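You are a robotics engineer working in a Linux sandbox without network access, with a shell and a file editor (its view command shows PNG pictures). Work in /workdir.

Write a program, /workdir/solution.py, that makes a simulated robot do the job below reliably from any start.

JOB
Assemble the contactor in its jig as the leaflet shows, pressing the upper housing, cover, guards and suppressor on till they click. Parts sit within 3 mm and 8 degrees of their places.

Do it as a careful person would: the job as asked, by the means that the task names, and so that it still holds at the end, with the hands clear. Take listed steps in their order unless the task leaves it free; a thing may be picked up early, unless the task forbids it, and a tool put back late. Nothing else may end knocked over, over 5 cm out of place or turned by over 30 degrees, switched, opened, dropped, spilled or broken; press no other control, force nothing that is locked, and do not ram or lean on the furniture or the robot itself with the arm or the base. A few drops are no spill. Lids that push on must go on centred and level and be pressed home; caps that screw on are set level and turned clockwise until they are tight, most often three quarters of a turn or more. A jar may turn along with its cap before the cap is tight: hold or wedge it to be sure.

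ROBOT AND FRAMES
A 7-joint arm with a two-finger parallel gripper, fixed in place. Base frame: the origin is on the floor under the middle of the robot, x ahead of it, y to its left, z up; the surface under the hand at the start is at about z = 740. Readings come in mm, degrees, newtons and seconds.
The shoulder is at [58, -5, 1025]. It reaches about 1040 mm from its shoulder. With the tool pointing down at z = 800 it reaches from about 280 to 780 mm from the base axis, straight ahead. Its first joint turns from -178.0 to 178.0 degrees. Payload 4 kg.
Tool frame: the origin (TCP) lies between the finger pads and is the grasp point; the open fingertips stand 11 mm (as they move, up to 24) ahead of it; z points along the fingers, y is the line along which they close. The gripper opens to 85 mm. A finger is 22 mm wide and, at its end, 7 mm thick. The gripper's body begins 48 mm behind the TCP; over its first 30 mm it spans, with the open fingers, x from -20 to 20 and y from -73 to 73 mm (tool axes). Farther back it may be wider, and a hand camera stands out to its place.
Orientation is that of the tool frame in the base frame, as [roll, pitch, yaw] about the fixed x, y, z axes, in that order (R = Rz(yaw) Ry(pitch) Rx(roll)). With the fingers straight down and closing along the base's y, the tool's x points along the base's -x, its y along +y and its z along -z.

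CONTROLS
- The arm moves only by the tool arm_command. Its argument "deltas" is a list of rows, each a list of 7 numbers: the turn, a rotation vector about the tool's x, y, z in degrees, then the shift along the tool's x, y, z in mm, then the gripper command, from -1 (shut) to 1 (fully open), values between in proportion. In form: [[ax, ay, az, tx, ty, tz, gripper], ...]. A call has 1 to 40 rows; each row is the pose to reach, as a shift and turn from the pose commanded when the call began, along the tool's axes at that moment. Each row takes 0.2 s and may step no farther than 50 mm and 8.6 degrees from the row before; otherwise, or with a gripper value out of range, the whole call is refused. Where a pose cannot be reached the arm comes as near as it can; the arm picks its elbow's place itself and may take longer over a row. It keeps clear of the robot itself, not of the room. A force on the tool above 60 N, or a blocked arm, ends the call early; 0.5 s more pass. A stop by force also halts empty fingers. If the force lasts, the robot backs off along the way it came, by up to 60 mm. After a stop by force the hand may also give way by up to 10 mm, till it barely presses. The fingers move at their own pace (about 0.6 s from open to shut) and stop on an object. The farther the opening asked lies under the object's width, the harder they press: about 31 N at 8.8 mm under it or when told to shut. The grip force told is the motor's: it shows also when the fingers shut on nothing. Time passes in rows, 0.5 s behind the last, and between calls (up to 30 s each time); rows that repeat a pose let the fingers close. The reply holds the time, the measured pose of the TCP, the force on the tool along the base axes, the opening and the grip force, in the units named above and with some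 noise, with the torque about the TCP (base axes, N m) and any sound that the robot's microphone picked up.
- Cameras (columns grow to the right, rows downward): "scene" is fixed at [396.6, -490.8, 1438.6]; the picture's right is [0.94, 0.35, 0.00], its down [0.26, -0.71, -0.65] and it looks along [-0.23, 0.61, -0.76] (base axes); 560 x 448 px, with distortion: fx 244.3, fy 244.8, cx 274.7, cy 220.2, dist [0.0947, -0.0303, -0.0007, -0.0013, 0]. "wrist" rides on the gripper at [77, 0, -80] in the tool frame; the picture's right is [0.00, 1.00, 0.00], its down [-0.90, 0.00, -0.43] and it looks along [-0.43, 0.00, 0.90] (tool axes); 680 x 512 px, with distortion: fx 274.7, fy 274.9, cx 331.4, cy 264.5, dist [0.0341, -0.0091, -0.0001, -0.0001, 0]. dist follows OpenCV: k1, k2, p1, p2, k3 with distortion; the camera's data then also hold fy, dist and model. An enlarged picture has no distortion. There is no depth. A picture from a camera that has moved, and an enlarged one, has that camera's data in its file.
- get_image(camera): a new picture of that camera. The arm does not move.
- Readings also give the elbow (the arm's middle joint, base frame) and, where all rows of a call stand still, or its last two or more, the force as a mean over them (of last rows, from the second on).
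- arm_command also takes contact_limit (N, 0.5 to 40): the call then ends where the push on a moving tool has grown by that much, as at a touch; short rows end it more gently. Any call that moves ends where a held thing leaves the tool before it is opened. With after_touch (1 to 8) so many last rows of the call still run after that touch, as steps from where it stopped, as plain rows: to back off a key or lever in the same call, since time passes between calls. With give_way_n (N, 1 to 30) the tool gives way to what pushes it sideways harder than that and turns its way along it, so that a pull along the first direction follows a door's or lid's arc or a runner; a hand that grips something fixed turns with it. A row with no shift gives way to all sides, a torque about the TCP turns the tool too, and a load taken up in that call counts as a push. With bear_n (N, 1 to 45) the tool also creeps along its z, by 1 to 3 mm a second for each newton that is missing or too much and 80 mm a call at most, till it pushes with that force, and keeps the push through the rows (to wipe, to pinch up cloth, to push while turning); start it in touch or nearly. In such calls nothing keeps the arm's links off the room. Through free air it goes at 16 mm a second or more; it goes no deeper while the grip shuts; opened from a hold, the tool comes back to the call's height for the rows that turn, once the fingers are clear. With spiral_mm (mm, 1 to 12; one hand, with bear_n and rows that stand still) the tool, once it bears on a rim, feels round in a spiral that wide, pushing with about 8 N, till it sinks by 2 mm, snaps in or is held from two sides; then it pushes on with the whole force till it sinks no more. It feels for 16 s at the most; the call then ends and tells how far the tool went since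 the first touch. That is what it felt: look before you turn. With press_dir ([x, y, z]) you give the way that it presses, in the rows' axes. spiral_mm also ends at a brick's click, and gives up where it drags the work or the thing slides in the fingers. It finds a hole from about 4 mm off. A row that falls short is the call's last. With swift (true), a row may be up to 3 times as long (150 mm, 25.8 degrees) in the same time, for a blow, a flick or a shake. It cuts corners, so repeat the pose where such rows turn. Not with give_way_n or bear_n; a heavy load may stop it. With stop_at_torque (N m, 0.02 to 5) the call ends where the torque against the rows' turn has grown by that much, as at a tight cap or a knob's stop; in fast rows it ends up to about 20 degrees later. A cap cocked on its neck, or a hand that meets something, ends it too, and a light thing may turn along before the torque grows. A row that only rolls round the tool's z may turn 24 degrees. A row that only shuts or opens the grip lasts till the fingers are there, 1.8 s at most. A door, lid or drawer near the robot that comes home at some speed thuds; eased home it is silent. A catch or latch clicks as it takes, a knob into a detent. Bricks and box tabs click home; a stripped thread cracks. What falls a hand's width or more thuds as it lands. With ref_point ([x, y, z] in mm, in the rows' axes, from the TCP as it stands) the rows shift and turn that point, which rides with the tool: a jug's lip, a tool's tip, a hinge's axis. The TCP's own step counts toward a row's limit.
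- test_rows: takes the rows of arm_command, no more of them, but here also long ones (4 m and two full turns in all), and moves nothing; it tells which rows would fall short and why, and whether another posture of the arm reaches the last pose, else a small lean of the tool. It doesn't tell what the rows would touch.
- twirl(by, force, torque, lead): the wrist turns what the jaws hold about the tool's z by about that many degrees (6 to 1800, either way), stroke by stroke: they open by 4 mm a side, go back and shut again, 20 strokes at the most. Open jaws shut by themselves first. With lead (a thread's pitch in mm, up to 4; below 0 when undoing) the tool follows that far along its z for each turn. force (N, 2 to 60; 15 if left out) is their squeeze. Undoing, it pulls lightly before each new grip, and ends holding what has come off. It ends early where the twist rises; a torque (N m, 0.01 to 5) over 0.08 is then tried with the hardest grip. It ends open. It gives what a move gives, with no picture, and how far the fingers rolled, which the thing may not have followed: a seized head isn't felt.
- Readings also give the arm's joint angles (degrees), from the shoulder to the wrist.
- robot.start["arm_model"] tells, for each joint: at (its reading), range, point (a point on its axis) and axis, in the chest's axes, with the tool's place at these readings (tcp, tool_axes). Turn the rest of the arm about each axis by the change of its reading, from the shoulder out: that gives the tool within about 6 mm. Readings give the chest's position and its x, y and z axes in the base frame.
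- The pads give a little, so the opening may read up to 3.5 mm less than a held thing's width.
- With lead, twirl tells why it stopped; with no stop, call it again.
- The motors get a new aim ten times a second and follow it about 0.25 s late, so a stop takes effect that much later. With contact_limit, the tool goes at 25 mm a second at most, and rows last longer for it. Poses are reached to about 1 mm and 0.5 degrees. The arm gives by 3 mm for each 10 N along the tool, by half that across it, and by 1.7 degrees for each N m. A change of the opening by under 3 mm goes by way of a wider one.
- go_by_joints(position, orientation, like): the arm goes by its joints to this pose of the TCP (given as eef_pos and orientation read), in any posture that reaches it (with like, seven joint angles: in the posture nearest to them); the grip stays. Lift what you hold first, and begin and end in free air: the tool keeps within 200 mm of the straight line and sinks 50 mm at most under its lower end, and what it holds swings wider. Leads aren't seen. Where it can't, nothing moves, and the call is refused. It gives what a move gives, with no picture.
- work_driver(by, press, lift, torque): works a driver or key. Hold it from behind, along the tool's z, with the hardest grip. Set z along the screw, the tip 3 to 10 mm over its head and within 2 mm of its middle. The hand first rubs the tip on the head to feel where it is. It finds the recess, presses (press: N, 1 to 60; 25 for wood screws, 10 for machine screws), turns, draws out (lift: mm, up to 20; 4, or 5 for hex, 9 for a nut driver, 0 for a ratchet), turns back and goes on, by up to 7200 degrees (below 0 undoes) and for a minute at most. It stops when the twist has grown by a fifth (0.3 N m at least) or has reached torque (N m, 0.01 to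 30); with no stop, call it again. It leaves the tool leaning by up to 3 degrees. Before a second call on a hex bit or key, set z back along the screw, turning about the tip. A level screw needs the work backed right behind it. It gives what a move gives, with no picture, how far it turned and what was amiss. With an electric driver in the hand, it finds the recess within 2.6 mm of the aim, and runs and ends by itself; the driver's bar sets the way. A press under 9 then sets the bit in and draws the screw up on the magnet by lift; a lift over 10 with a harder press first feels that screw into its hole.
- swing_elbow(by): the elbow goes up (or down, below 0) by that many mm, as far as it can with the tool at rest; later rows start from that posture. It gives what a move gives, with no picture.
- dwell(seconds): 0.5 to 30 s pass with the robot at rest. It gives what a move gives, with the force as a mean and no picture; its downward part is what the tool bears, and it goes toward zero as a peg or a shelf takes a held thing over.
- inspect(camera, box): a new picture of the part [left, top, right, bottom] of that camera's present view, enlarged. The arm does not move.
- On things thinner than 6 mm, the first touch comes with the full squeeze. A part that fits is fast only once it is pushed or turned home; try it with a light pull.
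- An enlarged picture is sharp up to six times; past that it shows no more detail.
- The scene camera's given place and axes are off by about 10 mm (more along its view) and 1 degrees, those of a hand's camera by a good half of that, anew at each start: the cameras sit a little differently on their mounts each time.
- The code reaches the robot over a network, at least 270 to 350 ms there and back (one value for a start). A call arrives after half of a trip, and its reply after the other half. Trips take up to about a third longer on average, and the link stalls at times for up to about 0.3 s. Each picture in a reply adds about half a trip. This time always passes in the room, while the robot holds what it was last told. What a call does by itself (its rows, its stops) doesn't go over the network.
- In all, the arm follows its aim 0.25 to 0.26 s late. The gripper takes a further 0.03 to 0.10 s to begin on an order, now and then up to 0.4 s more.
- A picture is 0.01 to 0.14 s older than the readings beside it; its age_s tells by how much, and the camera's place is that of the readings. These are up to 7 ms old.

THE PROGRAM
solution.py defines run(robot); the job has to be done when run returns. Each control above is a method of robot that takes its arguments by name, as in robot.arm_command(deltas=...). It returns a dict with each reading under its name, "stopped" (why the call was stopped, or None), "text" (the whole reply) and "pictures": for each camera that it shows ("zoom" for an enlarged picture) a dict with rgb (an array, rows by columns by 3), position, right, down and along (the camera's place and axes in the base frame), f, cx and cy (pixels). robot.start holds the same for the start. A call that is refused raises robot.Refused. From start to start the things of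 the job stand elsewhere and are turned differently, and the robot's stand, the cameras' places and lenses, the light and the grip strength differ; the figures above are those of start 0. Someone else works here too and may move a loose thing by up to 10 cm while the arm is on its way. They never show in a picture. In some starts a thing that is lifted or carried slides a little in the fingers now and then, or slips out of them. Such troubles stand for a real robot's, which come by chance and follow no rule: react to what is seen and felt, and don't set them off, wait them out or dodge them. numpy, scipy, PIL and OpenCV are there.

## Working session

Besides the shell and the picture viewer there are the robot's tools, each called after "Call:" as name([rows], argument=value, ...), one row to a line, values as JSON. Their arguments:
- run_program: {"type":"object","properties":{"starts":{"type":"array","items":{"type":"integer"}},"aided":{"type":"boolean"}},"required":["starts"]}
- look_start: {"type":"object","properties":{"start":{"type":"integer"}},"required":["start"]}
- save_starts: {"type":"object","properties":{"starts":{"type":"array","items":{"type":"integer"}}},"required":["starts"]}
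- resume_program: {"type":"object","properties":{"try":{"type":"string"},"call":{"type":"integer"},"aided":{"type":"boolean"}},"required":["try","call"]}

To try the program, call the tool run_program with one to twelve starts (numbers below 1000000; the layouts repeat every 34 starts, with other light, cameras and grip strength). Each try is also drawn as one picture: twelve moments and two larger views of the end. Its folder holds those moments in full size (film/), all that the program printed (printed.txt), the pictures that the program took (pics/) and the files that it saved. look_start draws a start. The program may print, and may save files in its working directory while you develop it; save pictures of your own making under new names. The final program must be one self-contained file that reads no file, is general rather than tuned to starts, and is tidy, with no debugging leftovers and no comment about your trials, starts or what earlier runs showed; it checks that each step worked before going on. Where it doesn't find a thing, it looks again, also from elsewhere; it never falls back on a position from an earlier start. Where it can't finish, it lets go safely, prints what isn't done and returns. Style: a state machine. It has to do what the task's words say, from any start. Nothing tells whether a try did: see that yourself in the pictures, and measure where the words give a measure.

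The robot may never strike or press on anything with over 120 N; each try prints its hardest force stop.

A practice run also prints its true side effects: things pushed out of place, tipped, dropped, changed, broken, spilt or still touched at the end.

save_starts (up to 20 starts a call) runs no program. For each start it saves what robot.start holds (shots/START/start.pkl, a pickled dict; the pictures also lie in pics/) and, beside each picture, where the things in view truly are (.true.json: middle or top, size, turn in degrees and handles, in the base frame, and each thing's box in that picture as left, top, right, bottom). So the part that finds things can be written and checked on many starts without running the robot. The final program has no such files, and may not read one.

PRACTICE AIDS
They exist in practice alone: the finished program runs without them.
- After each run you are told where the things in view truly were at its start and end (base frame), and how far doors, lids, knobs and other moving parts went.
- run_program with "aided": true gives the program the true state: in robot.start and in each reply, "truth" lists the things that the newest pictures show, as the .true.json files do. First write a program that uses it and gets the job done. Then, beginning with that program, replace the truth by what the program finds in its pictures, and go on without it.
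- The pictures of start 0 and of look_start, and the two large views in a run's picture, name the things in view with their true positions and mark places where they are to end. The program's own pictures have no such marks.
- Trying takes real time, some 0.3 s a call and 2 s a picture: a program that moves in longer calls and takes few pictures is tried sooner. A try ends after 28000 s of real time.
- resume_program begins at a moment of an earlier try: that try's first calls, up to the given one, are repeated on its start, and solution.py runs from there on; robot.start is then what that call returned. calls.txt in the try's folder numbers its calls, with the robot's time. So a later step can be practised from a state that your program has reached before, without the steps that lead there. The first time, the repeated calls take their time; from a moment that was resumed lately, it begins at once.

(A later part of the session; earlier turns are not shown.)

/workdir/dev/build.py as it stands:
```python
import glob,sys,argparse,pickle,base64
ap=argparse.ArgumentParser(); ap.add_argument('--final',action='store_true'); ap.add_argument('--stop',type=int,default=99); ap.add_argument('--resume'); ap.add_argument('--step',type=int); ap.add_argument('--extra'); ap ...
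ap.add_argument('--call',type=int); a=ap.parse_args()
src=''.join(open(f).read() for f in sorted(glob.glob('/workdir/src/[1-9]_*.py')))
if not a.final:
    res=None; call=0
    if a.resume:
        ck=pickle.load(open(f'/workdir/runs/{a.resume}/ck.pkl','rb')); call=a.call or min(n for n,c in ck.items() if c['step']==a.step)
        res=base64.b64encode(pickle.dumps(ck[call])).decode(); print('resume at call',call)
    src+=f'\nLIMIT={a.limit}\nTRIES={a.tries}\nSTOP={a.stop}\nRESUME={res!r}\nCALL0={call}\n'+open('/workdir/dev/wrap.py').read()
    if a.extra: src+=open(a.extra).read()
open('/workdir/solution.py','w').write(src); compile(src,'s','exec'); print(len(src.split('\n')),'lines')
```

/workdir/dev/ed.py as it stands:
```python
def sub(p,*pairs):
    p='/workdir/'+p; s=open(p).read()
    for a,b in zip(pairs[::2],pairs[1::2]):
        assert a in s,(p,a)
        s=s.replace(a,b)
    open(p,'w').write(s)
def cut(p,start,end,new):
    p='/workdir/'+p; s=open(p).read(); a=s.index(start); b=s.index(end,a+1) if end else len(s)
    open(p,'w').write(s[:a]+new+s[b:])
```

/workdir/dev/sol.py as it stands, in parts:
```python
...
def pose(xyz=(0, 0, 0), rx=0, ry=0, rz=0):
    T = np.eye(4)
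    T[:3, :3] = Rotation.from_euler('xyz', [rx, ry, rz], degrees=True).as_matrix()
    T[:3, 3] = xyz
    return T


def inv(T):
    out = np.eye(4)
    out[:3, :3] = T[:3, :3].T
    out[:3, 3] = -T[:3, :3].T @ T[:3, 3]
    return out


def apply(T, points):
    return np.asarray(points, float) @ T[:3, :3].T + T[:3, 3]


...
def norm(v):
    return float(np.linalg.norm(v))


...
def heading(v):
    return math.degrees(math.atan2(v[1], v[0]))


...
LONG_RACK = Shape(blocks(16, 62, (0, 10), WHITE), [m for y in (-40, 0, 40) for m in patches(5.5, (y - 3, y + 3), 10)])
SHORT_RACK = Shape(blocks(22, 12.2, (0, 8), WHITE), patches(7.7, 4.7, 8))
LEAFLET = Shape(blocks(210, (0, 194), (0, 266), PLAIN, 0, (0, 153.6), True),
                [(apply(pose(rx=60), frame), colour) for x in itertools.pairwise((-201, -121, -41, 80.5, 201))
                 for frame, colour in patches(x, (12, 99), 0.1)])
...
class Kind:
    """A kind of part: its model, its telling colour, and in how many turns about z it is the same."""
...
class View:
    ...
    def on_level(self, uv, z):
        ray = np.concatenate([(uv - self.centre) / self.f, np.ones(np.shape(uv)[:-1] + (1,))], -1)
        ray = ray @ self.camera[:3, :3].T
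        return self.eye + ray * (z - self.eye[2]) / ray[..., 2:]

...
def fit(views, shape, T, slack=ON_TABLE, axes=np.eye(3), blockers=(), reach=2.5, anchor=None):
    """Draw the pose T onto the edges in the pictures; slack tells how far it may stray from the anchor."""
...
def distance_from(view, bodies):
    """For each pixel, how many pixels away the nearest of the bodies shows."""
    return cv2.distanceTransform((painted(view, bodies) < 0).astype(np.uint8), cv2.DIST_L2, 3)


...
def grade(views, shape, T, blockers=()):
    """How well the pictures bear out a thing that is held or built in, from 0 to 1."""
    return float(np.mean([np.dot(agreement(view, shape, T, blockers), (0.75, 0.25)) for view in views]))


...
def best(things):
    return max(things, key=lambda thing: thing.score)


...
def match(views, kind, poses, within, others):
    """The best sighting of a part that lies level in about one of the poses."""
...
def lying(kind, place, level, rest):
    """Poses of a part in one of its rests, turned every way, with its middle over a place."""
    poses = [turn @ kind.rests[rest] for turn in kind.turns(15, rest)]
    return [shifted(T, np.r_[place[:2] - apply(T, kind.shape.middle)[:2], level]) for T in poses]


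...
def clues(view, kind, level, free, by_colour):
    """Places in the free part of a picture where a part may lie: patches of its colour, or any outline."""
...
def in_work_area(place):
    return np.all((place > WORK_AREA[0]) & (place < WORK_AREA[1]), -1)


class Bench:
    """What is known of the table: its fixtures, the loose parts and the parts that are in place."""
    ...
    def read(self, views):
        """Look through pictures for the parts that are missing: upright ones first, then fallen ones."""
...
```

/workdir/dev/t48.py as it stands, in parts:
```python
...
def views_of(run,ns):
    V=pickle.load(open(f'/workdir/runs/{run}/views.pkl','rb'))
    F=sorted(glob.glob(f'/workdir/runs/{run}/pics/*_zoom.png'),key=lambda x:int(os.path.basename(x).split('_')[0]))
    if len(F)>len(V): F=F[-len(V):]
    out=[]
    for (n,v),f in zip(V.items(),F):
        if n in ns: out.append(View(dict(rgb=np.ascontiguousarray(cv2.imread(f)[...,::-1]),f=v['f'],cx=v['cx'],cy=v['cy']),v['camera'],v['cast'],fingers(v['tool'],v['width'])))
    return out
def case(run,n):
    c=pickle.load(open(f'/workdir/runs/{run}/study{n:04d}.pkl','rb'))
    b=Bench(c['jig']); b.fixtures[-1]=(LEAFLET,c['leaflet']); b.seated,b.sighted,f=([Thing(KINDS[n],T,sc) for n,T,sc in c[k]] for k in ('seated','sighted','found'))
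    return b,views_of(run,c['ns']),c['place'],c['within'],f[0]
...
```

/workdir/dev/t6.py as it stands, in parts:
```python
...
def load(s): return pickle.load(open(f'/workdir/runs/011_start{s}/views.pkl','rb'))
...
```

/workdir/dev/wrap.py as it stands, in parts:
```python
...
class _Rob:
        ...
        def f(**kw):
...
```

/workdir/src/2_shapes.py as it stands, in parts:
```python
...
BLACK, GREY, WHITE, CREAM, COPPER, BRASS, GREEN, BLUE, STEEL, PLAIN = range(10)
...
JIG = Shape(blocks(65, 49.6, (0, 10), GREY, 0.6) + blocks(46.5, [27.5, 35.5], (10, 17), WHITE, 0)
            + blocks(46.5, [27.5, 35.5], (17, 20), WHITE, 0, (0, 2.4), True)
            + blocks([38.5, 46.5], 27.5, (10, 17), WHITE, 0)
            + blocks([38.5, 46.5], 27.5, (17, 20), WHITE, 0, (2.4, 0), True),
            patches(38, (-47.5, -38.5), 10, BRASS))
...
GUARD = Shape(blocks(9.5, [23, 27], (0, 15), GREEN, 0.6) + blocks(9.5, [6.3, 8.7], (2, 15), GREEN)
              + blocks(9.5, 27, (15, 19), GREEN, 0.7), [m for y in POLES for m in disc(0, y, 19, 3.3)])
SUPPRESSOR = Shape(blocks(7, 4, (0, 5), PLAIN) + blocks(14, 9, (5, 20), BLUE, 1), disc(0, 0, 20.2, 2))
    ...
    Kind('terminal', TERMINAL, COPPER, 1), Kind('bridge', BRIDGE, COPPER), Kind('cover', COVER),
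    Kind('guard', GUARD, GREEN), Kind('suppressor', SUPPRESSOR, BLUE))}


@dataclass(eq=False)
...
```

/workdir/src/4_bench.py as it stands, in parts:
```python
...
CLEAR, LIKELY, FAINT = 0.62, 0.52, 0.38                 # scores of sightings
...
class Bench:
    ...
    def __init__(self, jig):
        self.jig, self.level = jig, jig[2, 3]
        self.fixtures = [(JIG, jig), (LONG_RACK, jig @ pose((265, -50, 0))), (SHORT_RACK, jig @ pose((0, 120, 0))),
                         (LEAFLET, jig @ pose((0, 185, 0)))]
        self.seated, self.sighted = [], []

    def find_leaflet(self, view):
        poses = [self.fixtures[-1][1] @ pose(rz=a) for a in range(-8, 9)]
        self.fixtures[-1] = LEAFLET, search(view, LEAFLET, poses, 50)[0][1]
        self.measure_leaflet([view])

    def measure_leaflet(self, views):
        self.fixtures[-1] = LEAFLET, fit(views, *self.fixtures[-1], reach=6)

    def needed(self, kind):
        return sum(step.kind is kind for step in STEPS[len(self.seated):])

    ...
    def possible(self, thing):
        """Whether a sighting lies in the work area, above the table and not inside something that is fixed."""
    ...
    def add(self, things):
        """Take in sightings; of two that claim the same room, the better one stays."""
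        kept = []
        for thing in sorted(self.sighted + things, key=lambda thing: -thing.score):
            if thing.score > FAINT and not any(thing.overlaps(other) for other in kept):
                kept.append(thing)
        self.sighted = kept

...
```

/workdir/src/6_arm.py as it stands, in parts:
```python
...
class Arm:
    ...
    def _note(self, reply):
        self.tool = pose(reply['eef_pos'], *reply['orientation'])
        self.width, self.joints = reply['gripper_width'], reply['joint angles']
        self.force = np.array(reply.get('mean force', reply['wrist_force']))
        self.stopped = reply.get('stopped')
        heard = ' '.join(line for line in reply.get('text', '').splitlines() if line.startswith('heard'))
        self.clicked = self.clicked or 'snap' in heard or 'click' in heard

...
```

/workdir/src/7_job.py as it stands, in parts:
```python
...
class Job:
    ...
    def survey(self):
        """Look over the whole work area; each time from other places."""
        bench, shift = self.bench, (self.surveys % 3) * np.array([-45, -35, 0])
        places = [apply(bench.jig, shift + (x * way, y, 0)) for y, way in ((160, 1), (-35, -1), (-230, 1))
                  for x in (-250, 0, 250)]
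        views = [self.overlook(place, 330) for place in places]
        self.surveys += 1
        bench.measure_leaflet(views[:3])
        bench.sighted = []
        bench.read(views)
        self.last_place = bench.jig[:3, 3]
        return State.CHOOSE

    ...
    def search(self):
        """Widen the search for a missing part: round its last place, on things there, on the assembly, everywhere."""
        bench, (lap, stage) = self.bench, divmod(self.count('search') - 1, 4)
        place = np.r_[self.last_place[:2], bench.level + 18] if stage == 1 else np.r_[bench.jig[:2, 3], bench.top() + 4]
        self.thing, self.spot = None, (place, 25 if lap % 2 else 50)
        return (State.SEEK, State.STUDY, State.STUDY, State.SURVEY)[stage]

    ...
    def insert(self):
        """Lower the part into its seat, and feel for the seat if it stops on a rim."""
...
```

```bash
cd /workdir/dev; export OMP_NUM_THREADS=1 OPENBLAS_NUM_THREADS=1; cat > t58.py <<'E'
from t48 import *
RACKS=[Kind('long',LONG_RACK),Kind('short',SHORT_RACK)]
runs=sorted(os.path.basename(p) for p in glob.glob('/workdir/runs/0[23]*') if os.path.exists(p+'/ck.pkl') and os.path.basename(p)[:3] in ('022','023','024','026','027','028','029','030'))
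for run in runs[int(sys.argv[1])::2]:
    V=pickle.load(open(f'/workdir/runs/{run}/views.pkl','rb'))
    ns=[n for n,v in V.items() if v['state']=='SURVEY'][:9]
    if len(ns)<9: continue
    vs=views_of(run,ns); ck=pickle.load(open(f'/workdir/runs/{run}/ck.pkl','rb')); c=ck[min(ck)]
    b=Bench(c['jig']); true=[f[1] for f in b.fixtures[1:3]]; known=[b.fixtures[0],(LEAFLET,c['leaflet'])]
    t0=time.time(); line=run
    for kind,T in zip(RACKS,true):
        found=[]
        for view in vs:
            pixels = np.stack(np.meshgrid(*(np.arange(n) for n in view.size)), -1)
            area=in_work_area(apply(inv(b.jig), view.on_level(pixels, b.level))[..., :2])
            free = area & (distance_from(view, known + view.hand) > 6)
            found+=[match([view],kind,lying(kind,p,b.level,0),0.4*kind.shape.radius+6,known) for p in clues(view,kind,b.level,free,False)]
        good=[t for t in found if norm(t.pose[:2,3]-T[:2,3])<4]; bad=[t for t in found if norm(t.pose[:2,3]-T[:2,3])>=4]
        g=best(good) if good else None
        line+=' | %s n%d true %.2f off %s false %.2f (%.0f)'%(kind.name,len(found),g.score if g else 0,g and (inv(T)@g.pose)[:2,3].round(1),best(bad).score,norm(best(bad).pose[:2,3]-T[:2,3]))
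    print(line,'%.0fs'%(time.time()-t0),flush=True)
E
(timeout 560 python t58.py 0 > /tmp/a.txt 2>&1 &); sleep 6; timeout 550 python t58.py 1; sleep 10; cat /tmp/a.txt
```

```text
022_start1 | long n56 true 0.76 off [-0.  -0.9] false 0.59 (39) | short n83 true 0.00 off None false 0.53 (161) 30s
022_start2 | long n44 true 0.77 off [-0.  -0.1] false 0.58 (40) | short n85 true 0.00 off None false 0.55 (299) 27s
022_start7 | long n50 true 0.75 off [ 0.  -0.6] false 0.57 (19) | short n82 true 0.00 off None false 0.54 (299) 25s
023_start4 | long n59 true 0.77 off [-0.1  0.2] false 0.58 (40) | short n89 true 0.00 off None false 0.53 (298) 22s
023_start9 | long n53 true 0.76 off [0.2 0.1] false 0.57 (19) | short n90 true 0.00 off None false 0.55 (299) 22s
024_start12 | long n48 true 0.76 off [0.1 0.2] false 0.59 (40) | short n83 true 0.75 off [0.2 0.2] false 0.53 (397) 23s
024_start3 | long n68 true 0.77 off [-0.5 -0.2] false 0.59 (40) | short n90 true 0.00 off None false 0.54 (431) 22s
024_start8 | long n49 true 0.75 off [0.2 0.7] false 0.56 (18) | short n89 true 0.00 off None false 0.50 (301) 21s
026_start15 | long n53 true 0.77 off [-0.2  0.5] false 0.58 (40) | short n86 true 0.00 off None false 0.55 (298) 21s
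026_start17 | long n59 true 0.78 off [-0.3 -0.5] false 0.56 (19) | short n90 true 0.00 off None false 0.55 (342) 22s
026_start19 | long n63 true 0.75 off [0.2 0.1] false 0.58 (19) | short n90 true 0.00 off None false 0.50 (299) 19s
027_start38 | long n62 true 0.75 off [ 0.1 -0.6] false 0.56 (19) | short n90 true 0.00 off None false 0.51 (308) 18s
027_start44 | long n40 true 0.77 off [-0.  -0.2] false 0.58 (19) | short n83 true 0.00 off None false 0.54 (299) 19s
027_start47 | long n56 true 0.78 off [0.2 0.4] false 0.59 (18) | short n90 true 0.00 off None false 0.56 (298) 24s
028_start36 | long n46 true 0.72 off [0.2 0.6] false 0.53 (41) | short n89 true 0.00 off None false 0.53 (299) 23s
028_start39 | long n54 true 0.76 off [-0.2 -0.4] false 0.59 (40) | short n87 true 0.00 off None false 0.55 (298) 24s
028_start42 | long n47 true 0.74 off [-0.1 -0.1] false 0.54 (19) | short n88 true 0.00 off None false 0.55 (299) 21s
029_start39 | long n54 true 0.75 off [-0.1 -0.4] false 0.60 (6) | short n86 true 0.00 off None false 0.51 (363) 26s
029_start46 | long n50 true 0.77 off [0.3 0.2] false 0.59 (40) | short n83 true 0.00 off None false 0.53 (398) 27s
029_start49 | long n53 true 0.77 off [0.1 0.3] false 0.58 (40) | short n82 true 0.00 off None false 0.52 (298) 25s
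030_start72 | long n61 true 0.77 off [-0.   0.4] false 0.58 (40) | short n88 true 0.00 off None false 0.53 (341) 26s
030_start76 | long n49 true 0.78 off [-0.2 -1.1] false 0.59 (20) | short n90 true 0.00 off None false 0.50 (297) 26s
022_start0 | long n62 true 0.77 off [0.1 0.2] false 0.56 (19) | short n84 true 0.00 off None false 0.55 (341) 33s
022_start10 | long n49 true 0.78 off [0.4 0.4] false 0.59 (18) | short n82 true 0.00 off None false 0.53 (342) 26s
022_start5 | long n56 true 0.78 off [-0.2 -0.1] false 0.59 (19) | short n88 true 0.00 off None false 0.53 (149) 30s
023_start3 | long n64 true 0.78 off [0.1 0.2] false 0.60 (40) | short n90 true 0.00 off None false 0.55 (298) 22s
023_start7 | long n44 true 0.75 off [0.2 0.3] false 0.58 (40) | short n83 true 0.00 off None false 0.53 (299) 21s
024_start11 | long n51 true 0.78 off [-0.3 -0.8] false 0.56 (20) | short n82 true 0.76 off [0.3 0.2] false 0.53 (299) 23s
024_start13 | long n58 true 0.76 off [0.3 0.3] false 0.57 (19) | short n90 true 0.00 off None false 0.51 (341) 22s
024_start6 | long n56 true 0.77 off [0.2 0.2] false 0.58 (19) | short n83 true 0.00 off None false 0.56 (299) 20s
026_start14 | long n49 true 0.77 off [0.  0.2] false 0.57 (19) | short n85 true 0.00 off None false 0.53 (298) 21s
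026_start16 | long n48 true 0.77 off [-0.5 -0.3] false 0.57 (40) | short n75 true 0.00 off None false 0.54 (341) 20s
026_start18 | long n42 true 0.75 off [0.4 0. ] false 0.57 (19) | short n80 true 0.00 off None false 0.51 (308) 17s
027_start35 | long n58 true 0.77 off [-0.   0.6] false 0.59 (41) | short n85 true 0.00 off None false 0.54 (341) 19s
027_start40 | long n59 true 0.78 off [0.2 0.2] false 0.58 (19) | short n90 true 0.00 off None false 0.53 (230) 22s
027_start45 | long n52 true 0.77 off [ 0.4 -0.4] false 0.58 (19) | short n82 true 0.75 off [ 0.5 -0.1] false 0.52 (299) 26s
028_start34 | long n63 true 0.75 off [0.2 0.3] false 0.56 (516) | short n84 true 0.00 off None false 0.55 (299) 24s
028_start37 | long n60 true 0.76 off [-0.4 -0.2] false 0.57 (40) | short n90 true 0.00 off None false 0.53 (341) 26s
028_start41 | long n45 true 0.75 off [0.1 0.9] false 0.55 (18) | short n81 true 0.00 off None false 0.51 (298) 20s
029_start37 | long n60 true 0.75 off [ 0.  -0.2] false 0.57 (40) | short n90 true 0.00 off None false 0.55 (299) 29s
029_start43 | long n56 true 0.77 off [ 0.4 -0.3] false 0.57 (40) | short n89 true 0.00 off None false 0.53 (299) 28s
029_start48 | long n49 true 0.75 off [-0.1  0.2] false 0.56 (19) | short n86 true 0.00 off None false 0.54 (298) 24s
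030_start71 | long n65 true 0.77 off [ 0.  -0.6] false 0.58 (41) | short n90 true 0.00 off None false 0.52 (441) 29s
030_start74 | long n59 true 0.77 off [-0.  -0.2] false 0.58 (19) | short n85 true 0.00 off None false 0.53 (299) 28s
```

```bash
cd /workdir/dev; export OMP_NUM_THREADS=1 OPENBLAS_NUM_THREADS=1; python - <<'E'
s=open('t58.py').read()
a=s.index("        for view in vs:"); b=s.index("        good=")
s=s[:a]+"""        found=[match([view],kind,lying(kind,view.on_level(view.size/2,b.level),b.level,0),180,known) for view in vs]
"""+s[b:]
s=s.replace("kind.name,len(found)","kind.name,len(good)")
open('t58.py','w').write(s)
E
(timeout 560 python t58.py 0 > /tmp/a.txt 2>&1 &); sleep 6; timeout 550 python t58.py 1; sleep 15; cat /tmp/a.txt
```

```text
022_start1 | long n2 true 0.76 off [-0.  -0.9] false 0.28 (163) | short n1 true 0.73 off [0.4 0.1] false 0.40 (333) 10s
022_start2 | long n1 true 0.77 off [-0.  -0.1] false 0.62 (341) | short n1 true 0.75 off [ 0.5 -0.1] false 0.54 (505) 10s
022_start7 | long n1 true 0.75 off [ 0.  -0.6] false 0.34 (356) | short n1 true 0.73 off [0.2 0.4] false 0.46 (350) 10s
023_start4 | long n1 true 0.77 off [-0.1  0.2] false 0.32 (353) | short n1 true 0.75 off [-0.2  0.6] false 0.49 (139) 10s
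023_start9 | long n1 true 0.76 off [0.2 0.1] false 0.29 (159) | short n1 true 0.75 off [0.2 0.3] false 0.52 (331) 10s
024_start12 | long n1 true 0.76 off [0.1 0.2] false 0.44 (447) | short n1 true 0.75 off [0.2 0.2] false 0.53 (397) 10s
024_start3 | long n1 true 0.77 off [-0.5 -0.2] false 0.29 (121) | short n1 true 0.72 off [-0.2 -0.7] false 0.53 (441) 10s
024_start8 | long n1 true 0.75 off [0.2 0.7] false 0.30 (162) | short n1 true 0.74 off [0.1 0. ] false 0.50 (301) 10s
026_start15 | long n1 true 0.77 off [-0.2  0.5] false 0.33 (344) | short n1 true 0.75 off [-0.3  0.1] false 0.48 (291) 10s
026_start17 | long n1 true 0.78 off [-0.3 -0.5] false 0.29 (158) | short n1 true 0.76 off [0.2 0.1] false 0.48 (349) 9s
026_start19 | long n1 true 0.75 off [0.2 0.1] false 0.37 (409) | short n1 true 0.73 off [0.3 0.1] false 0.47 (296) 10s
027_start38 | long n1 true 0.75 off [ 0.1 -0.6] false 0.31 (357) | short n1 true 0.76 off [0.5 0.2] false 0.49 (139) 11s
027_start44 | long n1 true 0.77 off [-0.  -0.2] false 0.31 (524) | short n1 true 0.73 off [ 0.1 -0.4] false 0.49 (296) 11s
027_start47 | long n1 true 0.78 off [0.2 0.4] false 0.28 (384) | short n1 true 0.76 off [ 0.  -0.2] false 0.47 (290) 11s
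028_start36 | long n1 true 0.72 off [0.2 0.6] false 0.29 (161) | short n1 true 0.74 off [-0.5 -0.4] false 0.47 (121) 11s
028_start39 | long n1 true 0.76 off [-0.2 -0.4] false 0.33 (426) | short n1 true 0.75 off [-0.2  0.1] false 0.46 (350) 11s
028_start42 | long n1 true 0.74 off [-0.1 -0.1] false 0.34 (184) | short n1 true 0.73 off [0.1 0.2] false 0.42 (291) 9s
029_start39 | long n1 true 0.75 off [-0.1 -0.4] false 0.43 (426) | short n1 true 0.75 off [-0.  0.] false 0.46 (350) 10s
029_start46 | long n1 true 0.77 off [0.3 0.2] false 0.56 (337) | short n1 true 0.74 off [-0.1  0. ] false 0.54 (508) 11s
029_start49 | long n1 true 0.77 off [0.1 0.3] false 0.34 (343) | short n1 true 0.74 off [-0.  -0.2] false 0.48 (349) 10s
030_start72 | long n1 true 0.77 off [-0.   0.4] false 0.30 (370) | short n1 true 0.73 off [0.3 0.4] false 0.48 (139) 11s
030_start76 | long n1 true 0.78 off [-0.2 -1.1] false 0.61 (445) | short n1 true 0.74 off [ 0.3 -0.1] false 0.48 (301) 11s
030_start79 | long n1 true 0.76 off [ 0.  -0.3] false 0.29 (401) | short n1 true 0.74 off [-0.  -0.3] false 0.46 (294) 11s
022_start0 | long n1 true 0.77 off [0.1 0.2] false 0.61 (356) | short n1 true 0.77 off [0.1 0.3] false 0.52 (288) 13s
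022_start10 | long n1 true 0.78 off [0.3 0.4] false 0.30 (523) | short n1 true 0.74 off [0.4 0.3] false 0.55 (504) 11s
022_start5 | long n1 true 0.78 off [-0.2 -0.1] false 0.29 (159) | short n1 true 0.76 off [-0.1  0.1] false 0.49 (349) 10s
023_start3 | long n1 true 0.78 off [0.1 0.2] false 0.29 (160) | short n1 true 0.71 off [ 0.2 -0.3] false 0.53 (441) 10s
023_start7 | long n1 true 0.75 off [0.2 0.3] false 0.46 (361) | short n1 true 0.73 off [-0.6 -0. ] false 0.47 (292) 10s
024_start11 | long n1 true 0.78 off [-0.3 -0.8] false 0.31 (121) | short n1 true 0.76 off [0.3 0.2] false 0.48 (350) 10s
024_start13 | long n1 true 0.76 off [0.3 0.3] false 0.37 (405) | short n1 true 0.74 off [ 0.1 -0. ] false 0.48 (290) 10s
024_start6 | long n1 true 0.77 off [0.2 0.2] false 0.29 (157) | short n1 true 0.75 off [-0.1  0. ] false 0.49 (296) 10s
026_start14 | long n1 true 0.77 off [0.  0.2] false 0.29 (160) | short n1 true 0.76 off [ 0.1 -0.4] false 0.50 (220) 10s
026_start16 | long n1 true 0.77 off [-0.5 -0.3] false 0.31 (598) | short n1 true 0.74 off [ 0.1 -0.2] false 0.47 (276) 10s
026_start18 | long n1 true 0.75 off [0.4 0. ] false 0.36 (354) | short n1 true 0.74 off [ 0.1 -0.4] false 0.46 (297) 11s
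027_start35 | long n1 true 0.77 off [-0.   0.6] false 0.37 (503) | short n1 true 0.74 off [-0.5  0.1] false 0.46 (349) 11s
027_start40 | long n1 true 0.78 off [0.2 0.2] false 0.61 (356) | short n1 true 0.76 off [-0.1 -0.1] false 0.57 (628) 12s
027_start45 | long n1 true 0.77 off [ 0.4 -0.4] false 0.28 (399) | short n1 true 0.75 off [ 0.5 -0.1] false 0.48 (350) 11s
028_start34 | long n1 true 0.75 off [0.2 0.3] false 0.28 (377) | short n1 true 0.74 off [-0.1  0.2] false 0.42 (102) 11s
028_start37 | long n1 true 0.76 off [-0.4 -0.2] false 0.36 (561) | short n1 true 0.74 off [-0.2 -0.1] false 0.56 (459) 11s
028_start41 | long n1 true 0.75 off [0.1 0.9] false 0.41 (356) | short n1 true 0.73 off [0.1 0.1] false 0.57 (627) 11s
029_start37 | long n1 true 0.75 off [ 0.  -0.2] false 0.33 (558) | short n1 true 0.73 off [ 0.4 -0.4] false 0.58 (460) 11s
029_start43 | long n1 true 0.77 off [ 0.4 -0.3] false 0.32 (157) | short n1 true 0.76 off [ 0.6 -0.1] false 0.55 (476) 10s
029_start48 | long n1 true 0.75 off [-0.1  0.2] false 0.27 (335) | short n1 true 0.75 off [ 0.  -0.1] false 0.49 (220) 10s
030_start71 | long n2 true 0.77 off [ 0.  -0.6] false 0.28 (160) | short n1 true 0.75 off [-0.3 -0.4] false 0.52 (441) 10s
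030_start74 | long n1 true 0.77 off [-0.  -0.2] false 0.62 (421) | short n1 true 0.74 off [-0.2  0.2] false 0.49 (292) 11s
030_start77 | long n1 true 0.74 off [0.3 0.4] false 0.33 (124) | short n1 true 0.75 off [0.1 0.1] false 0.53 (616) 11s
```

```bash
cd /workdir/dev; export OMP_NUM_THREADS=1 OPENBLAS_NUM_THREADS=1; cat > /tmp/e.py <<'E'
import sys; sys.path.insert(0,'/workdir/dev')
from ed import *
sub('src/2_shapes.py',"""    Kind('guard', GUARD, GREEN), Kind('suppressor', SUPPRESSOR, BLUE))}
""","""    Kind('guard', GUARD, GREEN), Kind('suppressor', SUPPRESSOR, BLUE))}
RACKS = Kind('long rack', LONG_RACK), Kind('short rack', SHORT_RACK)
""")
sub('src/4_bench.py',"""        self.fixtures = [(JIG, jig), (LONG_RACK, jig @ pose((265, -50, 0))), (SHORT_RACK, jig @ pose((0, 120, 0))),
                         (LEAFLET, jig @ pose((0, 185, 0)))]
""","""        self.fixtures = [(JIG, jig), (LEAFLET, jig @ pose((0, 185, 0)))]    # until it is seen, keep off the jig's back
""","""    def needed(self, kind):
""","""    def find_racks(self, views):
        for rack in RACKS:
            if all(shape is not rack.shape for shape, _ in self.fixtures):
                found = best([match([view], rack, lying(rack, view.on_level(view.size / 2, self.level), self.level, 0),
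                                    180, self.fixtures) for view in views])
                if found.score > CLEAR + 0.04 and self.possible(found):
                    self.fixtures.insert(1, found.body)

    def needed(self, kind):
""")
sub('src/7_job.py',"""        bench.measure_leaflet(views[:3])
""","""        bench.measure_leaflet(views[:3])
        bench.find_racks(views)
""")
sub('dev/t48.py',"b=Bench(c['jig']); b.fixtures[-1]=(LEAFLET,c['leaflet']);","b=Bench(c['jig']); b.fixtures[-1]=(LEAFLET,c['leaflet']); b.fixtures[1:1]=[(LONG_RACK,b.jig@pose((265,-50,0))),(SHORT_RACK,b.jig@pose((0,120,0)))];")
E
python /tmp/e.py; cat > t59.py <<'E'
from t48 import *
runs=sorted(os.path.basename(p) for p in glob.glob('/workdir/runs/0[23]*') if os.path.exists(p+'/ck.pkl') and os.path.basename(p)[:3] in ('022','023','024','026','027','028','029','030'))
for run in runs[int(sys.argv[1])::2]:
    V=pickle.load(open(f'/workdir/runs/{run}/views.pkl','rb'))
    n=[n for n,v in V.items() if v['state']=='CALIBRATE'][-1]
    view=views_of(run,[n])[0]; ck=pickle.load(open(f'/workdir/runs/{run}/ck.pkl','rb')); c=ck[min(ck)]
    b=Bench(c['jig']); line=run+' true %s %.1f'%((inv(b.jig)@c['leaflet'])[:2,3].round(),heading((inv(b.jig)@c['leaflet'])[:,0]))
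    for within,A in ((50,8),(120,14)):
        t0=time.time()
        poses = [b.fixtures[-1][1] @ pose(rz=a) for a in range(-A, A+1)]
        s,T=search(view, LEAFLET, poses, within)[0]; T=fit([view],LEAFLET,T,reach=6)
        line+=' | %.2f %s g%.2f %.0fs'%(s,(inv(c['leaflet'])@T)[:2,3].round(),grade([view],LEAFLET,T),time.time()-t0)
    ns=[n for n,v in V.items() if v['state']=='SURVEY'][:9]; b.fixtures[-1]=LEAFLET,c['leaflet']; b.find_racks(views_of(run,ns))
    print(line,[(inv(b.jig)@T)[:2,3].round().tolist() for _,T in b.fixtures[1:-1]],flush=True)
E
(timeout 560 python t59.py 0 > /tmp/a.txt 2>&1 &); sleep 6; timeout 550 python t59.py 1; sleep 15; cat /tmp/a.txt
```

```text
022_start1 true [ -3. 190.] -0.0 | 0.43 [ 5. -2.] g0.36 0s | 0.44 [ 1. -4.] g0.30 1s [[0.0, 120.0], [265.0, -51.0]]
022_start2 true [ -1. 191.] 0.0 | 0.42 [ 5. -2.] g0.37 0s | 0.42 [ 5. -2.] g0.36 1s [[0.0, 120.0], [265.0, -50.0]]
022_start7 true [ -3. 190.] 0.0 | 0.39 [ 6. -2.] g0.29 0s | 0.39 [ 6. -2.] g0.29 1s [[0.0, 120.0], [265.0, -51.0]]
023_start4 true [ -2. 189.] 1.0 | 0.43 [3. 1.] g0.42 0s | 0.43 [3. 1.] g0.43 1s [[-0.0, 121.0], [265.0, -50.0]]
023_start9 true [  7. 184.] 3.0 | 0.43 [18. -5.] g0.38 0s | 0.43 [18. -5.] g0.39 1s [[0.0, 120.0], [265.0, -50.0]]
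024_start12 true [ 33. 161.] 0.0 | 0.40 [-1.  1.] g0.32 0s | 0.40 [-1.  1.] g0.33 1s [[0.0, 120.0], [265.0, -50.0]]
024_start3 true [  1. 189.] -0.0 | 0.45 [ 0. -2.] g0.36 0s | 0.45 [ 0. -2.] g0.36 1s [[-0.0, 119.0], [265.0, -50.0]]
024_start8 true [  1. 190.] -0.0 | 0.42 [ 2. -1.] g0.41 0s | 0.42 [ 2. -1.] g0.41 1s [[0.0, 120.0], [265.0, -49.0]]
026_start15 true [  1. 189.] 0.6 | 0.42 [ 2. -1.] g0.32 0s | 0.42 [ 2. -1.] g0.32 1s [[-0.0, 120.0], [265.0, -49.0]]
026_start17 true [  0. 191.] -0.0 | 0.44 [ 2. -1.] g0.42 0s | 0.44 [ 2. -1.] g0.42 1s [[0.0, 120.0], [265.0, -51.0]]
026_start19 true [  2. 189.] 0.6 | 0.41 [ 2. -1.] g0.31 0s | 0.41 [ 2. -1.] g0.31 1s [[0.0, 120.0], [265.0, -50.0]]
027_start38 true [ -0. 188.] -1.0 | 0.44 [-2. -1.] g0.38 0s | 0.44 [-2. -1.] g0.38 1s [[0.0, 120.0], [265.0, -51.0]]
027_start44 true [  0. 190.] 0.2 | 0.39 [2. 2.] g0.39 0s | 0.39 [2. 2.] g0.39 0s [[0.0, 120.0], [265.0, -50.0]]
027_start47 true [ -0. 189.] 0.7 | 0.43 [ 3. -1.] g0.39 0s | 0.44 [ 3. -1.] g0.39 1s [[0.0, 120.0], [265.0, -50.0]]
028_start36 true [  1. 189.] 0.6 | 0.41 [ 2. -1.] g0.32 0s | 0.42 [ 1. -1.] g0.32 1s [[-0.0, 120.0], [265.0, -49.0]]
028_start39 true [  9. 186.] -1.4 | 0.43 [-3. -1.] g0.31 0s | 0.43 [-3. -1.] g0.31 0s [[-0.0, 120.0], [265.0, -50.0]]
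028_start42 true [  0. 188.] 1.2 | 0.39 [2. 1.] g0.29 0s | 0.39 [2. 1.] g0.29 0s [[0.0, 120.0], [265.0, -50.0]]
029_start39 true [  8. 186.] -1.4 | 0.43 [-2. -1.] g0.31 0s | 0.43 [-2. -1.] g0.31 1s [[-0.0, 120.0], [265.0, -50.0]]
029_start46 true [ 24. 161.] -0.2 | 0.41 [-3.  1.] g0.27 0s | 0.41 [7. 1.] g0.34 1s [[-0.0, 120.0], [265.0, -50.0]]
029_start49 true [ -0. 184.] 0.0 | 0.43 [ 0. -2.] g0.36 0s | 0.43 [ 0. -2.] g0.36 0s [[-0.0, 120.0], [265.0, -50.0]]
030_start72 true [ -0. 191.] 0.1 | 0.42 [ 3. -1.] g0.39 0s | 0.43 [ 3. -1.] g0.39 1s [[0.0, 120.0], [265.0, -50.0]]
030_start76 true [ -0. 190.] 0.1 | 0.40 [2. 2.] g0.36 0s | 0.40 [2. 2.] g0.36 1s [[0.0, 120.0], [265.0, -51.0]]
030_start79 true [  2. 189.] 0.5 | 0.41 [ 1. -2.] g0.32 0s | 0.42 [ 1. -2.] g0.32 1s [[-0.0, 120.0], [265.0, -50.0]]
022_start0 true [-17. 185.] -0.0 | 0.43 [-3. -3.] g0.49 0s | 0.42 [-3. -3.] g0.49 1s [[0.0, 120.0], [265.0, -50.0]]
022_start10 true [ -2. 191.] 0.0 | 0.41 [ 5. -3.] g0.34 0s | 0.41 [ 5. -3.] g0.34 0s [[0.0, 120.0], [265.0, -50.0]]
022_start5 true [  4. 189.] -0.0 | 0.45 [ 5. -1.] g0.45 0s | 0.45 [ 5. -1.] g0.45 1s [[-0.0, 120.0], [265.0, -50.0]]
023_start3 true [-13. 190.] 0.0 | 0.45 [16. -3.] g0.35 0s | 0.45 [16. -3.] g0.36 1s [[0.0, 120.0], [265.0, -50.0]]
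023_start7 true [-12. 191.] 0.0 | 0.40 [15. -3.] g0.29 0s | 0.39 [15. -3.] g0.29 1s [[-1.0, 120.0], [265.0, -50.0]]
024_start11 true [  1. 189.] -0.0 | 0.43 [1. 1.] g0.45 0s | 0.42 [-1. -1.] g0.34 1s [[0.0, 120.0], [265.0, -51.0]]
024_start13 true [-13. 190.] -0.0 | 0.43 [15. -3.] g0.38 0s | 0.43 [15. -3.] g0.38 1s [[0.0, 120.0], [265.0, -50.0]]
024_start6 true [-12. 189.] -0.0 | 0.41 [ 2. -2.] g0.34 0s | 0.41 [ 2. -2.] g0.34 1s [[-0.0, 120.0], [265.0, -50.0]]
026_start14 true [ -0. 190.] 0.1 | 0.44 [ 2. -1.] g0.45 0s | 0.44 [ 2. -1.] g0.45 1s [[0.0, 120.0], [265.0, -50.0]]
026_start16 true [-33. 179.] -1.4 | 0.41 [-0.  0.] g0.29 0s | 0.40 [-0.  1.] g0.29 1s [[0.0, 120.0], [265.0, -50.0]]
026_start18 true [  0. 189.] 0.6 | 0.43 [ 3. -1.] g0.36 0s | 0.44 [ 3. -1.] g0.36 1s [[0.0, 120.0], [265.0, -50.0]]
027_start35 true [ -0. 189.] -0.2 | 0.43 [-3. -2.] g0.35 0s | 0.44 [-3. -2.] g0.35 1s [[-0.0, 120.0], [265.0, -49.0]]
027_start40 true [-12. 189.] 0.3 | 0.43 [ 3. -2.] g0.46 0s | 0.43 [ 3. -2.] g0.46 0s [[-0.0, 120.0], [265.0, -50.0]]
027_start45 true [  1. 189.] 0.4 | 0.42 [ 2. -1.] g0.36 0s | 0.42 [ 2. -1.] g0.36 1s [[0.0, 120.0], [265.0, -50.0]]
028_start34 true [-23. 183.] -0.1 | 0.41 [ 2. -0.] g0.38 0s | 0.41 [ 2. -0.] g0.38 1s [[-0.0, 120.0], [265.0, -50.0]]
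028_start37 true [  1. 189.] 0.6 | 0.43 [ 2. -1.] g0.31 0s | 0.43 [ 2. -1.] g0.32 1s [[-0.0, 120.0], [265.0, -50.0]]
028_start41 true [  1. 189.] 0.6 | 0.42 [ 2. -2.] g0.33 0s | 0.41 [ 2. -2.] g0.33 0s [[0.0, 120.0], [265.0, -49.0]]
029_start37 true [ -0. 189.] 0.4 | 0.42 [ 3. -1.] g0.32 0s | 0.42 [ 3. -1.] g0.32 1s [[0.0, 120.0], [265.0, -50.0]]
029_start43 true [ 27. 181.] 2.5 | 0.45 [-1.  0.] g0.48 0s | 0.45 [-1.  0.] g0.48 1s [[1.0, 120.0], [265.0, -50.0]]
029_start48 true [ -0. 190.] 0.2 | 0.43 [ 2. -1.] g0.41 0s | 0.43 [ 2. -2.] g0.39 1s [[0.0, 120.0], [265.0, -50.0]]
030_start71 true [  0. 189.] 0.4 | 0.44 [ 3. -2.] g0.38 0s | 0.43 [ 2. -1.] g0.39 1s [[-0.0, 120.0], [265.0, -51.0]]
030_start74 true [-12. 188.] 0.6 | 0.42 [ 3. -2.] g0.39 0s | 0.42 [2. 0.] g0.48 0s [[-0.0, 120.0], [265.0, -50.0]]
030_start77 true [ 26. 181.] 2.7 | 0.44 [-1.  0.] g0.50 0s | 0.44 [-1.  0.] g0.50 0s [[0.0, 120.0], [265.0, -50.0]]
```

```bash
cd /workdir/dev; cat > /tmp/e.py <<'E'
import sys; sys.path.insert(0,'/workdir/dev')
from ed import *
sub('src/4_bench.py',"for a in range(-8, 9)]","for a in range(-14, 15)]","search(view, LEAFLET, poses, 50)","search(view, LEAFLET, poses, 120)")
E
python /tmp/e.py; cd ..; python dev/build.py --final; awk 'length>120{print FNR": "length}' solution.py; python - <<'E'
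import ast,collections,re
src=open('/workdir/solution.py').read(); t=ast.parse(src)
words=collections.Counter(re.findall(r'[A-Za-z_]\w*',src))
defs=set()
for n in ast.walk(t):
    if isinstance(n,(ast.FunctionDef,ast.ClassDef)): defs.add(n.name)
    if isinstance(n,ast.Name) and isinstance(n.ctx,ast.Store): defs.add(n.id)
    if isinstance(n,ast.Attribute) and isinstance(n.ctx,ast.Store): defs.add(n.attr)
    if isinstance(n,ast.alias): defs.add(n.asname or n.name)
    if isinstance(n,ast.arg): defs.add(n.arg)
print([d for d in defs if words[d]<2])
loads={n.attr for n in ast.walk(t) if isinstance(n,ast.Attribute) and isinstance(n.ctx,ast.Load)}
print('attrs never read',{n.attr for n in ast.walk(t) if isinstance(n,ast.Attribute) and isinstance(n.ctx,ast.Store)}-loads)
for f in ast.walk(t):
    if isinstance(f,ast.FunctionDef):
        st={n.id for n in ast.walk(f) if isinstance(n,ast.Name) and isinstance(n.ctx,ast.Store)}|{a.arg for a in f.args.args}
        ld={n.id for n in ast.walk(f) if isinstance(n,ast.Name) and isinstance(n.ctx,ast.Load)}
        if st-ld-{'_','self'}: print(f.name,st-ld-{'_','self'})
E
grep -n -i "truth\|start[0-9 ]\|trial\|run [0-9]\|debug\|open(" solution.py; grep -n "print(" solution.py
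```

```text
1977 lines
['press', 'drag', 'finish', 'withdraw', 'choose', 'check', 'survey', 'recover', 'seek', 'give_up', 'joints', 'release']
attrs never read {'joints'}
217:        start = (planes @ points.T.astype(np.float32) - offsets[:, None]).reshape(6, -1, len(points))
219:        cut = -start / np.where(np.abs(rate) < 1e-6, 1e-6, rate)
1123:    """Poses from start to goal, pace apart: above the floor, and rising only where something is in the way."""
1906:        self.thing.pose, self.held, start = arm.tool @ self.held, None, arm.tool
1941:        """After a stop on the way: see whether the part is still held, get clear and start afresh."""
1959:        print('The contactor is assembled.')
1966:        print(f'Stopped: {self.reason}. Not put in:', ', '.join(f'{n} x {name}' for name, n in left.items()))
```

```bash
cd /workdir/dev; cat > /tmp/e.py <<'E'
import sys; sys.path.insert(0,'/workdir/dev')
from ed import *
sub('src/6_arm.py',"self.width, self.joints = reply['gripper_width'], reply['joint angles']","self.width = reply['gripper_width']")
E
python /tmp/e.py; cd ..; grep -n "\.joints" -r src dev/wrap.py dev/drop.py; python dev/build.py --final; cp solution.py dev/final_031.py; python -c "import solution"; rm -rf __pycache__; free -m
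```

```text
1977 lines
               total        used        free      shared  buff/cache   available
Mem:            3987         411        3263          13         554        3575
Swap:              0           0           0
```

Call:
run_program(starts=[20,21,22,23])

```text
start 20: the program ran to its end; ended at 1195 s after 509 calls; force stops 0; side effects: none; picture: runs/031_start20/film.png
truly, at the start (base frame, mm): lower housing middle [565.0, 494.0, 763.0], turned -119.0 degrees; magnet core middle [398.0, 353.0, 755.0], turned -54.0 degrees; copper coil middle [426.0, 497.0, 751.0], turned 21.0 degrees; return spring middle [467.0, 356.0, 747.0], turned 149.0 degrees; contact carrier middle [660.0, 430.0, 757.0], turned 162.0 degrees; brass terminal middle [508.0, 204.0, 748.0], turned -97.0 degrees; brass terminal middle [528.0, -14.0, 748.0], turned 42.0 degrees; brass terminal middle [677.0, 21.0, 748.0], turned 10.0 degrees; brass terminal middle [427.0, 145.0, 748.0], turned 123.0 degrees; brass terminal middle [629.0, -14.0, 748.0], turned 55.0 degrees; contact bridge middle [445.0, -145.0, 751.0], turned 62.0 degrees; contact bridge middle [495.0, 43.0, 751.0], turned -50.0 degrees; contact bridge middle [476.0, 146.0, 751.0], turned -139.0 degrees; upper housing middle [700.0, 273.0, 758.0], turned -112.0 degrees; arc cover middle [686.0, -164.0, 755.0], turned -76.0 degrees; finger guard middle [801.0, -74.0, 749.0], turned -90.0 degrees
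truly, at the end (base frame, mm): lower housing middle [595.0, 174.0, 773.0], turned -90.0 degrees; brass terminal middle [596.0, 147.0, 819.0], turned -90.0 degrees; brass terminal middle [580.0, 146.0, 819.0], turned -90.0 degrees; brass terminal middle [610.0, 147.0, 819.0], turned -90.0 degrees; brass terminal middle [610.0, 200.0, 819.0], turned 90.0 degrees; brass terminal middle [596.0, 201.0, 819.0], turned 90.0 degrees; brass terminal middle [580.0, 201.0, 819.0], turned 90.0 degrees; upper housing middle [595.0, 174.0, 804.0], turned -90.0 degrees; arc cover middle [595.0, 174.0, 831.0], turned -90.0 degrees; finger guard middle [595.0, 138.0, 826.0], turned -90.0 degrees; finger guard middle [595.0, 209.0, 826.0], turned 90.0 degrees; surge suppressor middle [595.0, 174.0, 851.0], turned 90.0 degrees; leaflet middle [882.0, 173.0, 873.0], turned -90.0 degrees
The contactor is assembled.

start 21: the program ran to its end; ended at 1067 s after 479 calls; force stops 0; side effects: none; picture: runs/031_start21/film.png
truly, at the start (base frame, mm): lower housing middle [389.0, 152.0, 763.0], turned 152.0 degrees; magnet core middle [482.0, 272.0, 755.0], turned -52.0 degrees; copper coil middle [760.0, 254.0, 751.0], turned -150.0 degrees; return spring middle [479.0, 62.0, 747.0], turned 94.0 degrees; contact carrier middle [725.0, 137.0, 757.0], turned 146.0 degrees; brass terminal middle [493.0, -73.0, 748.0], turned -9.0 degrees; brass terminal middle [637.0, -232.0, 748.0], turned -57.0 degrees; brass terminal middle [439.0, -76.0, 748.0], turned 168.0 degrees; brass terminal middle [692.0, -125.0, 748.0], turned 42.0 degrees; brass terminal middle [570.0, -239.0, 748.0], turned -87.0 degrees; brass terminal middle [491.0, -32.0, 748.0],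 turned 46.0 degrees; contact bridge middle [489.0, -352.0, 751.0], turned -41.0 degrees; contact bridge middle [513.0, -158.0, 751.0], turned -119.0 degrees; contact bridge middle [546.0, -356.0, 751.0], turned -158.0 degrees; upper housing middle [361.0, -14.0, 758.0], turned 73.0 degrees; arc cover middle [699.0, -351.0, 755.0], turned 133.0 degrees
truly, at the end (base frame, mm): lower housing middle [596.0, -26.0, 773.0], turned 90.0 degrees; brass terminal middle [580.0, -53.0, 819.0], turned -90.0 degrees; brass terminal middle [610.0, -53.0, 819.0], turned -90.0 degrees; brass terminal middle [580.0, 1.0, 819.0], turned 90.0 degrees; brass terminal middle [611.0, 1.0, 819.0], turned 90.0 degrees; brass terminal middle [596.0, -54.0, 819.0], turned -90.0 degrees; brass terminal middle [595.0, 1.0, 819.0], turned 90.0 degrees; upper housing middle [596.0, -26.0, 804.0], turned -90.0 degrees; arc cover middle [596.0, -26.0, 831.0], turned 90.0 degrees; finger guard middle [596.0, 9.0, 826.0], turned -90.0 degrees; finger guard middle [595.0, -61.0, 826.0], turned 90.0 degrees; surge suppressor middle [596.0, -26.0, 851.0], turned 90.0 degrees; leaflet middle [882.0, -27.0, 873.0], turned -90.0 degrees
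The contactor is assembled.

start 22: the program ran to its end; ended at 1490 s after 606 calls; force stops 0; side effects: none; picture: runs/031_start22/film.png
truly, at the start (base frame, mm): lower housing middle [518.0, 89.0, 763.0], turned 99.0 degrees; magnet core middle [425.0, 33.0, 755.0], turned -145.0 degrees; copper coil middle [600.0, 237.0, 751.0], turned -44.0 degrees; return spring middle [475.0, -147.0, 747.0], turned 152.0 degrees; contact carrier middle [510.0, 196.0, 757.0], turned 160.0 degrees; brass terminal middle [498.0, -93.0, 748.0], turned -141.0 degrees; brass terminal middle [624.0, -196.0, 748.0], turned -153.0 degrees; brass terminal middle [356.0, -60.0, 748.0], turned -79.0 degrees; brass terminal middle [534.0, -194.0, 748.0], turned -160.0 degrees; brass terminal middle [657.0, -376.0, 748.0], turned 109.0 degrees; brass terminal middle [400.0, -178.0, 748.0], turned 128.0 degrees; contact bridge middle [533.0, 10.0, 751.0], turned -69.0 degrees; contact bridge middle [628.0, -292.0, 751.0], turned -159.0 degrees; contact bridge middle [653.0, -137.0, 751.0], turned 18.0 degrees; upper housing middle [688.0, 109.0, 758.0], turned -108.0 degrees; arc cover middle [725.0, -89.0, 755.0], turned -62.0 degrees
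truly, at the end (base frame, mm): lower housing middle [596.0, -27.0, 773.0], turned 90.0 degrees; brass terminal middle [596.0, -54.0, 819.0], turned -89.0 degrees; brass terminal middle [611.0, -53.0, 819.0], turned -89.0 degrees; brass terminal middle [581.0, -53.0, 819.0], turned -90.0 degrees; brass terminal middle [580.0, 0.0, 819.0], turned 90.0 degrees; brass terminal middle [596.0, 1.0, 819.0], turned 90.0 degrees; brass terminal middle [611.0, 0.0, 819.0], turned 90.0 degrees; upper housing middle [596.0, -27.0, 804.0], turned 90.0 degrees; arc cover middle [596.0, -27.0, 831.0], turned -90.0 degrees; finger guard middle [595.0, 9.0, 826.0], turned 91.0 degrees; finger guard middle [596.0, -62.0, 826.0], turned 90.0 degrees; surge suppressor middle [596.0, -27.0, 851.0], turned -89.0 degrees; leaflet middle [881.0, -26.0, 873.0], turned -90.0 degrees
The contactor is assembled.

start 23: the program ran to its end; ended at 1711 s after 664 calls; force stops 0; side effects: none; picture: runs/031_start23/film.png
truly, at the start (base frame, mm): lower housing middle [402.0, 234.0, 763.0], turned 11.0 degrees; magnet core middle [486.0, 431.0, 755.0], turned -39.0 degrees; copper coil middle [312.0, 283.0, 751.0], turned -115.0 degrees; return spring middle [694.0, 36.0, 747.0], turned 115.0 degrees; contact carrier middle [728.0, 395.0, 757.0], turned -146.0 degrees; brass terminal middle [702.0, -192.0, 748.0], turned -83.0 degrees; brass terminal middle [739.0, -33.0, 748.0], turned 36.0 degrees; brass terminal middle [485.0, 195.0, 748.0], turned 3.0 degrees; brass terminal middle [510.0, 81.0, 748.0], turned -12.0 degrees; brass terminal middle [608.0, -198.0, 748.0], turned 8.0 degrees; brass terminal middle [739.0, -149.0, 748.0], turned 2.0 degrees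; contact bridge middle [690.0, -91.0, 751.0], turned -79.0 degrees; contact bridge middle [675.0, -38.0, 751.0], turned -56.0 degrees; contact bridge middle [585.0, 264.0, 751.0], turned 25.0 degrees; upper housing middle [683.0, 286.0, 758.0], turned 89.0 degrees; arc cover middle [602.0, -53.0, 755.0], turned -118.0 degrees
truly, at the end (base frame, mm): lower housing middle [595.0, 123.0, 773.0], turned -90.0 degrees; brass terminal middle [595.0, 96.0, 819.0], turned -90.0 degrees; brass terminal middle [594.0, 150.0, 819.0], turned 91.0 degrees; brass terminal middle [610.0, 96.0, 819.0], turned -90.0 degrees; brass terminal middle [581.0, 96.0, 819.0], turned -89.0 degrees; brass terminal middle [580.0, 150.0, 819.0], turned 91.0 degrees; brass terminal middle [609.0, 150.0, 819.0], turned 90.0 degrees; upper housing middle [595.0, 123.0, 804.0], turned 91.0 degrees; arc cover middle [595.0, 123.0, 831.0], turned -90.0 degrees; finger guard middle [595.0, 158.0, 826.0], turned 91.0 degrees; finger guard middle [596.0, 85.0, 826.0], turned 90.0 degrees; surge suppressor middle [595.0, 123.0, 851.0], turned -90.0 degrees; leaflet middle [882.0, 123.0, 873.0], turned -90.0 degrees
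The contactor is assembled.
```

```bash
cd /workdir; cmp solution.py dev/final_031.py && echo same; ls runs/031_start23 runs/031_start23/film; ls runs/031_start23/pics | sort -n | tail -24 | tr '\n' ' '; tail -75 runs/031_start23/calls.txt | cut -c1-200
```

```text
same
runs/031_start23:
calls.txt
film
film.png
pics
printed.txt
solution.py

runs/031_start23/film:
00_0s.png
01_40s.png
02_79s.png
03_150s.png
04_217s.png
05_311s.png
06_607s.png
07_847s.png
08_1110s.png
09_1301s.png
10_1521s.png
11_1711s.png
630_zoom.json 630_zoom.png 644_zoom.json 644_zoom.png 648_zoom.json 648_zoom.png 652_zoom.json 652_zoom.png 667_zoom.json 667_zoom.png 670_zoom.json 670_zoom.png 674_zoom.json 674_zoom.png 683_zoom.json 683_zoom.png 699_zoom.json 699_zoom.png 702_zoom.json 702_zoom.png 710_zoom.json 710_zoom.png 720_zoom.json 720_zoom.png 590 1517.8 s inspect
591 1521.2 s arm_command
592 1522.6 s dwell
593 1523.0 s inspect
594 1528.2 s arm_command
595 1529.5 s arm_command
596 1530.9 s dwell
597 1531.3 s inspect
598 1553.4 s arm_command
599 1559.5 s arm_command
600 1561.0 s arm_command
601 1562.4 s arm_command
602 1564.9 s arm_command
603 1566.7 s arm_command
604 1568.3 s arm_command
605 1572.3 s arm_command
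606 1575.0 s arm_command
607 1576.8 s arm_command
608 1578.1 s arm_command
609 1580.0 s arm_command
610 1584.1 s arm_command
611 1585.5 s dwell
612 1585.8 s inspect
613 1589.4 s arm_command
614 1590.8 s dwell
615 1591.2 s inspect
616 1596.4 s arm_command
617 1597.8 s arm_command
618 1599.2 s dwell
619 1599.5 s inspect
620 1606.7 s arm_command
621 1611.8 s arm_command
622 1614.5 s arm_command
623 1616.3 s arm_command
624 1618.1 s arm_command
625 1623.0 s arm_command
626 1624.4 s dwell
627 1624.7 s inspect
628 1627.8 s arm_command
629 1630.4 s arm_command
630 1638.1 s arm_command
631 1640.2 s arm_command
632 1642.0 s arm_command
633 1643.8 s arm_command
634 1645.7 s arm_command
635 1648.2 s arm_command
636 1649.5 s arm_command
637 1651.0 s arm_command
638 1652.3 s arm_command
639 1653.6 s dwell
640 1661.1 s arm_command
641 1662.2 s arm_command
642 1663.5 s dwell
643 1663.9 s inspect
644 1669.7 s arm_command
645 1671.0 s dwell
646 1671.3 s inspect
647 1673.7 s arm_command
648 1678.8 s arm_command
649 1681.4 s arm_command
650 1683.2 s arm_command
651 1684.9 s arm_command
652 1689.5 s arm_command
653 1690.9 s dwell
654 1691.3 s inspect
655 1693.3 s arm_command
656 1695.6 s arm_command
657 1697.8 s arm_command
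658 1699.2 s arm_command
659 1700.6 s dwell
660 1704.2 s arm_command
661 1705.8 s arm_command
662 1707.1 s dwell
663 1707.5 s inspect
664 1711.1 s arm_command
```

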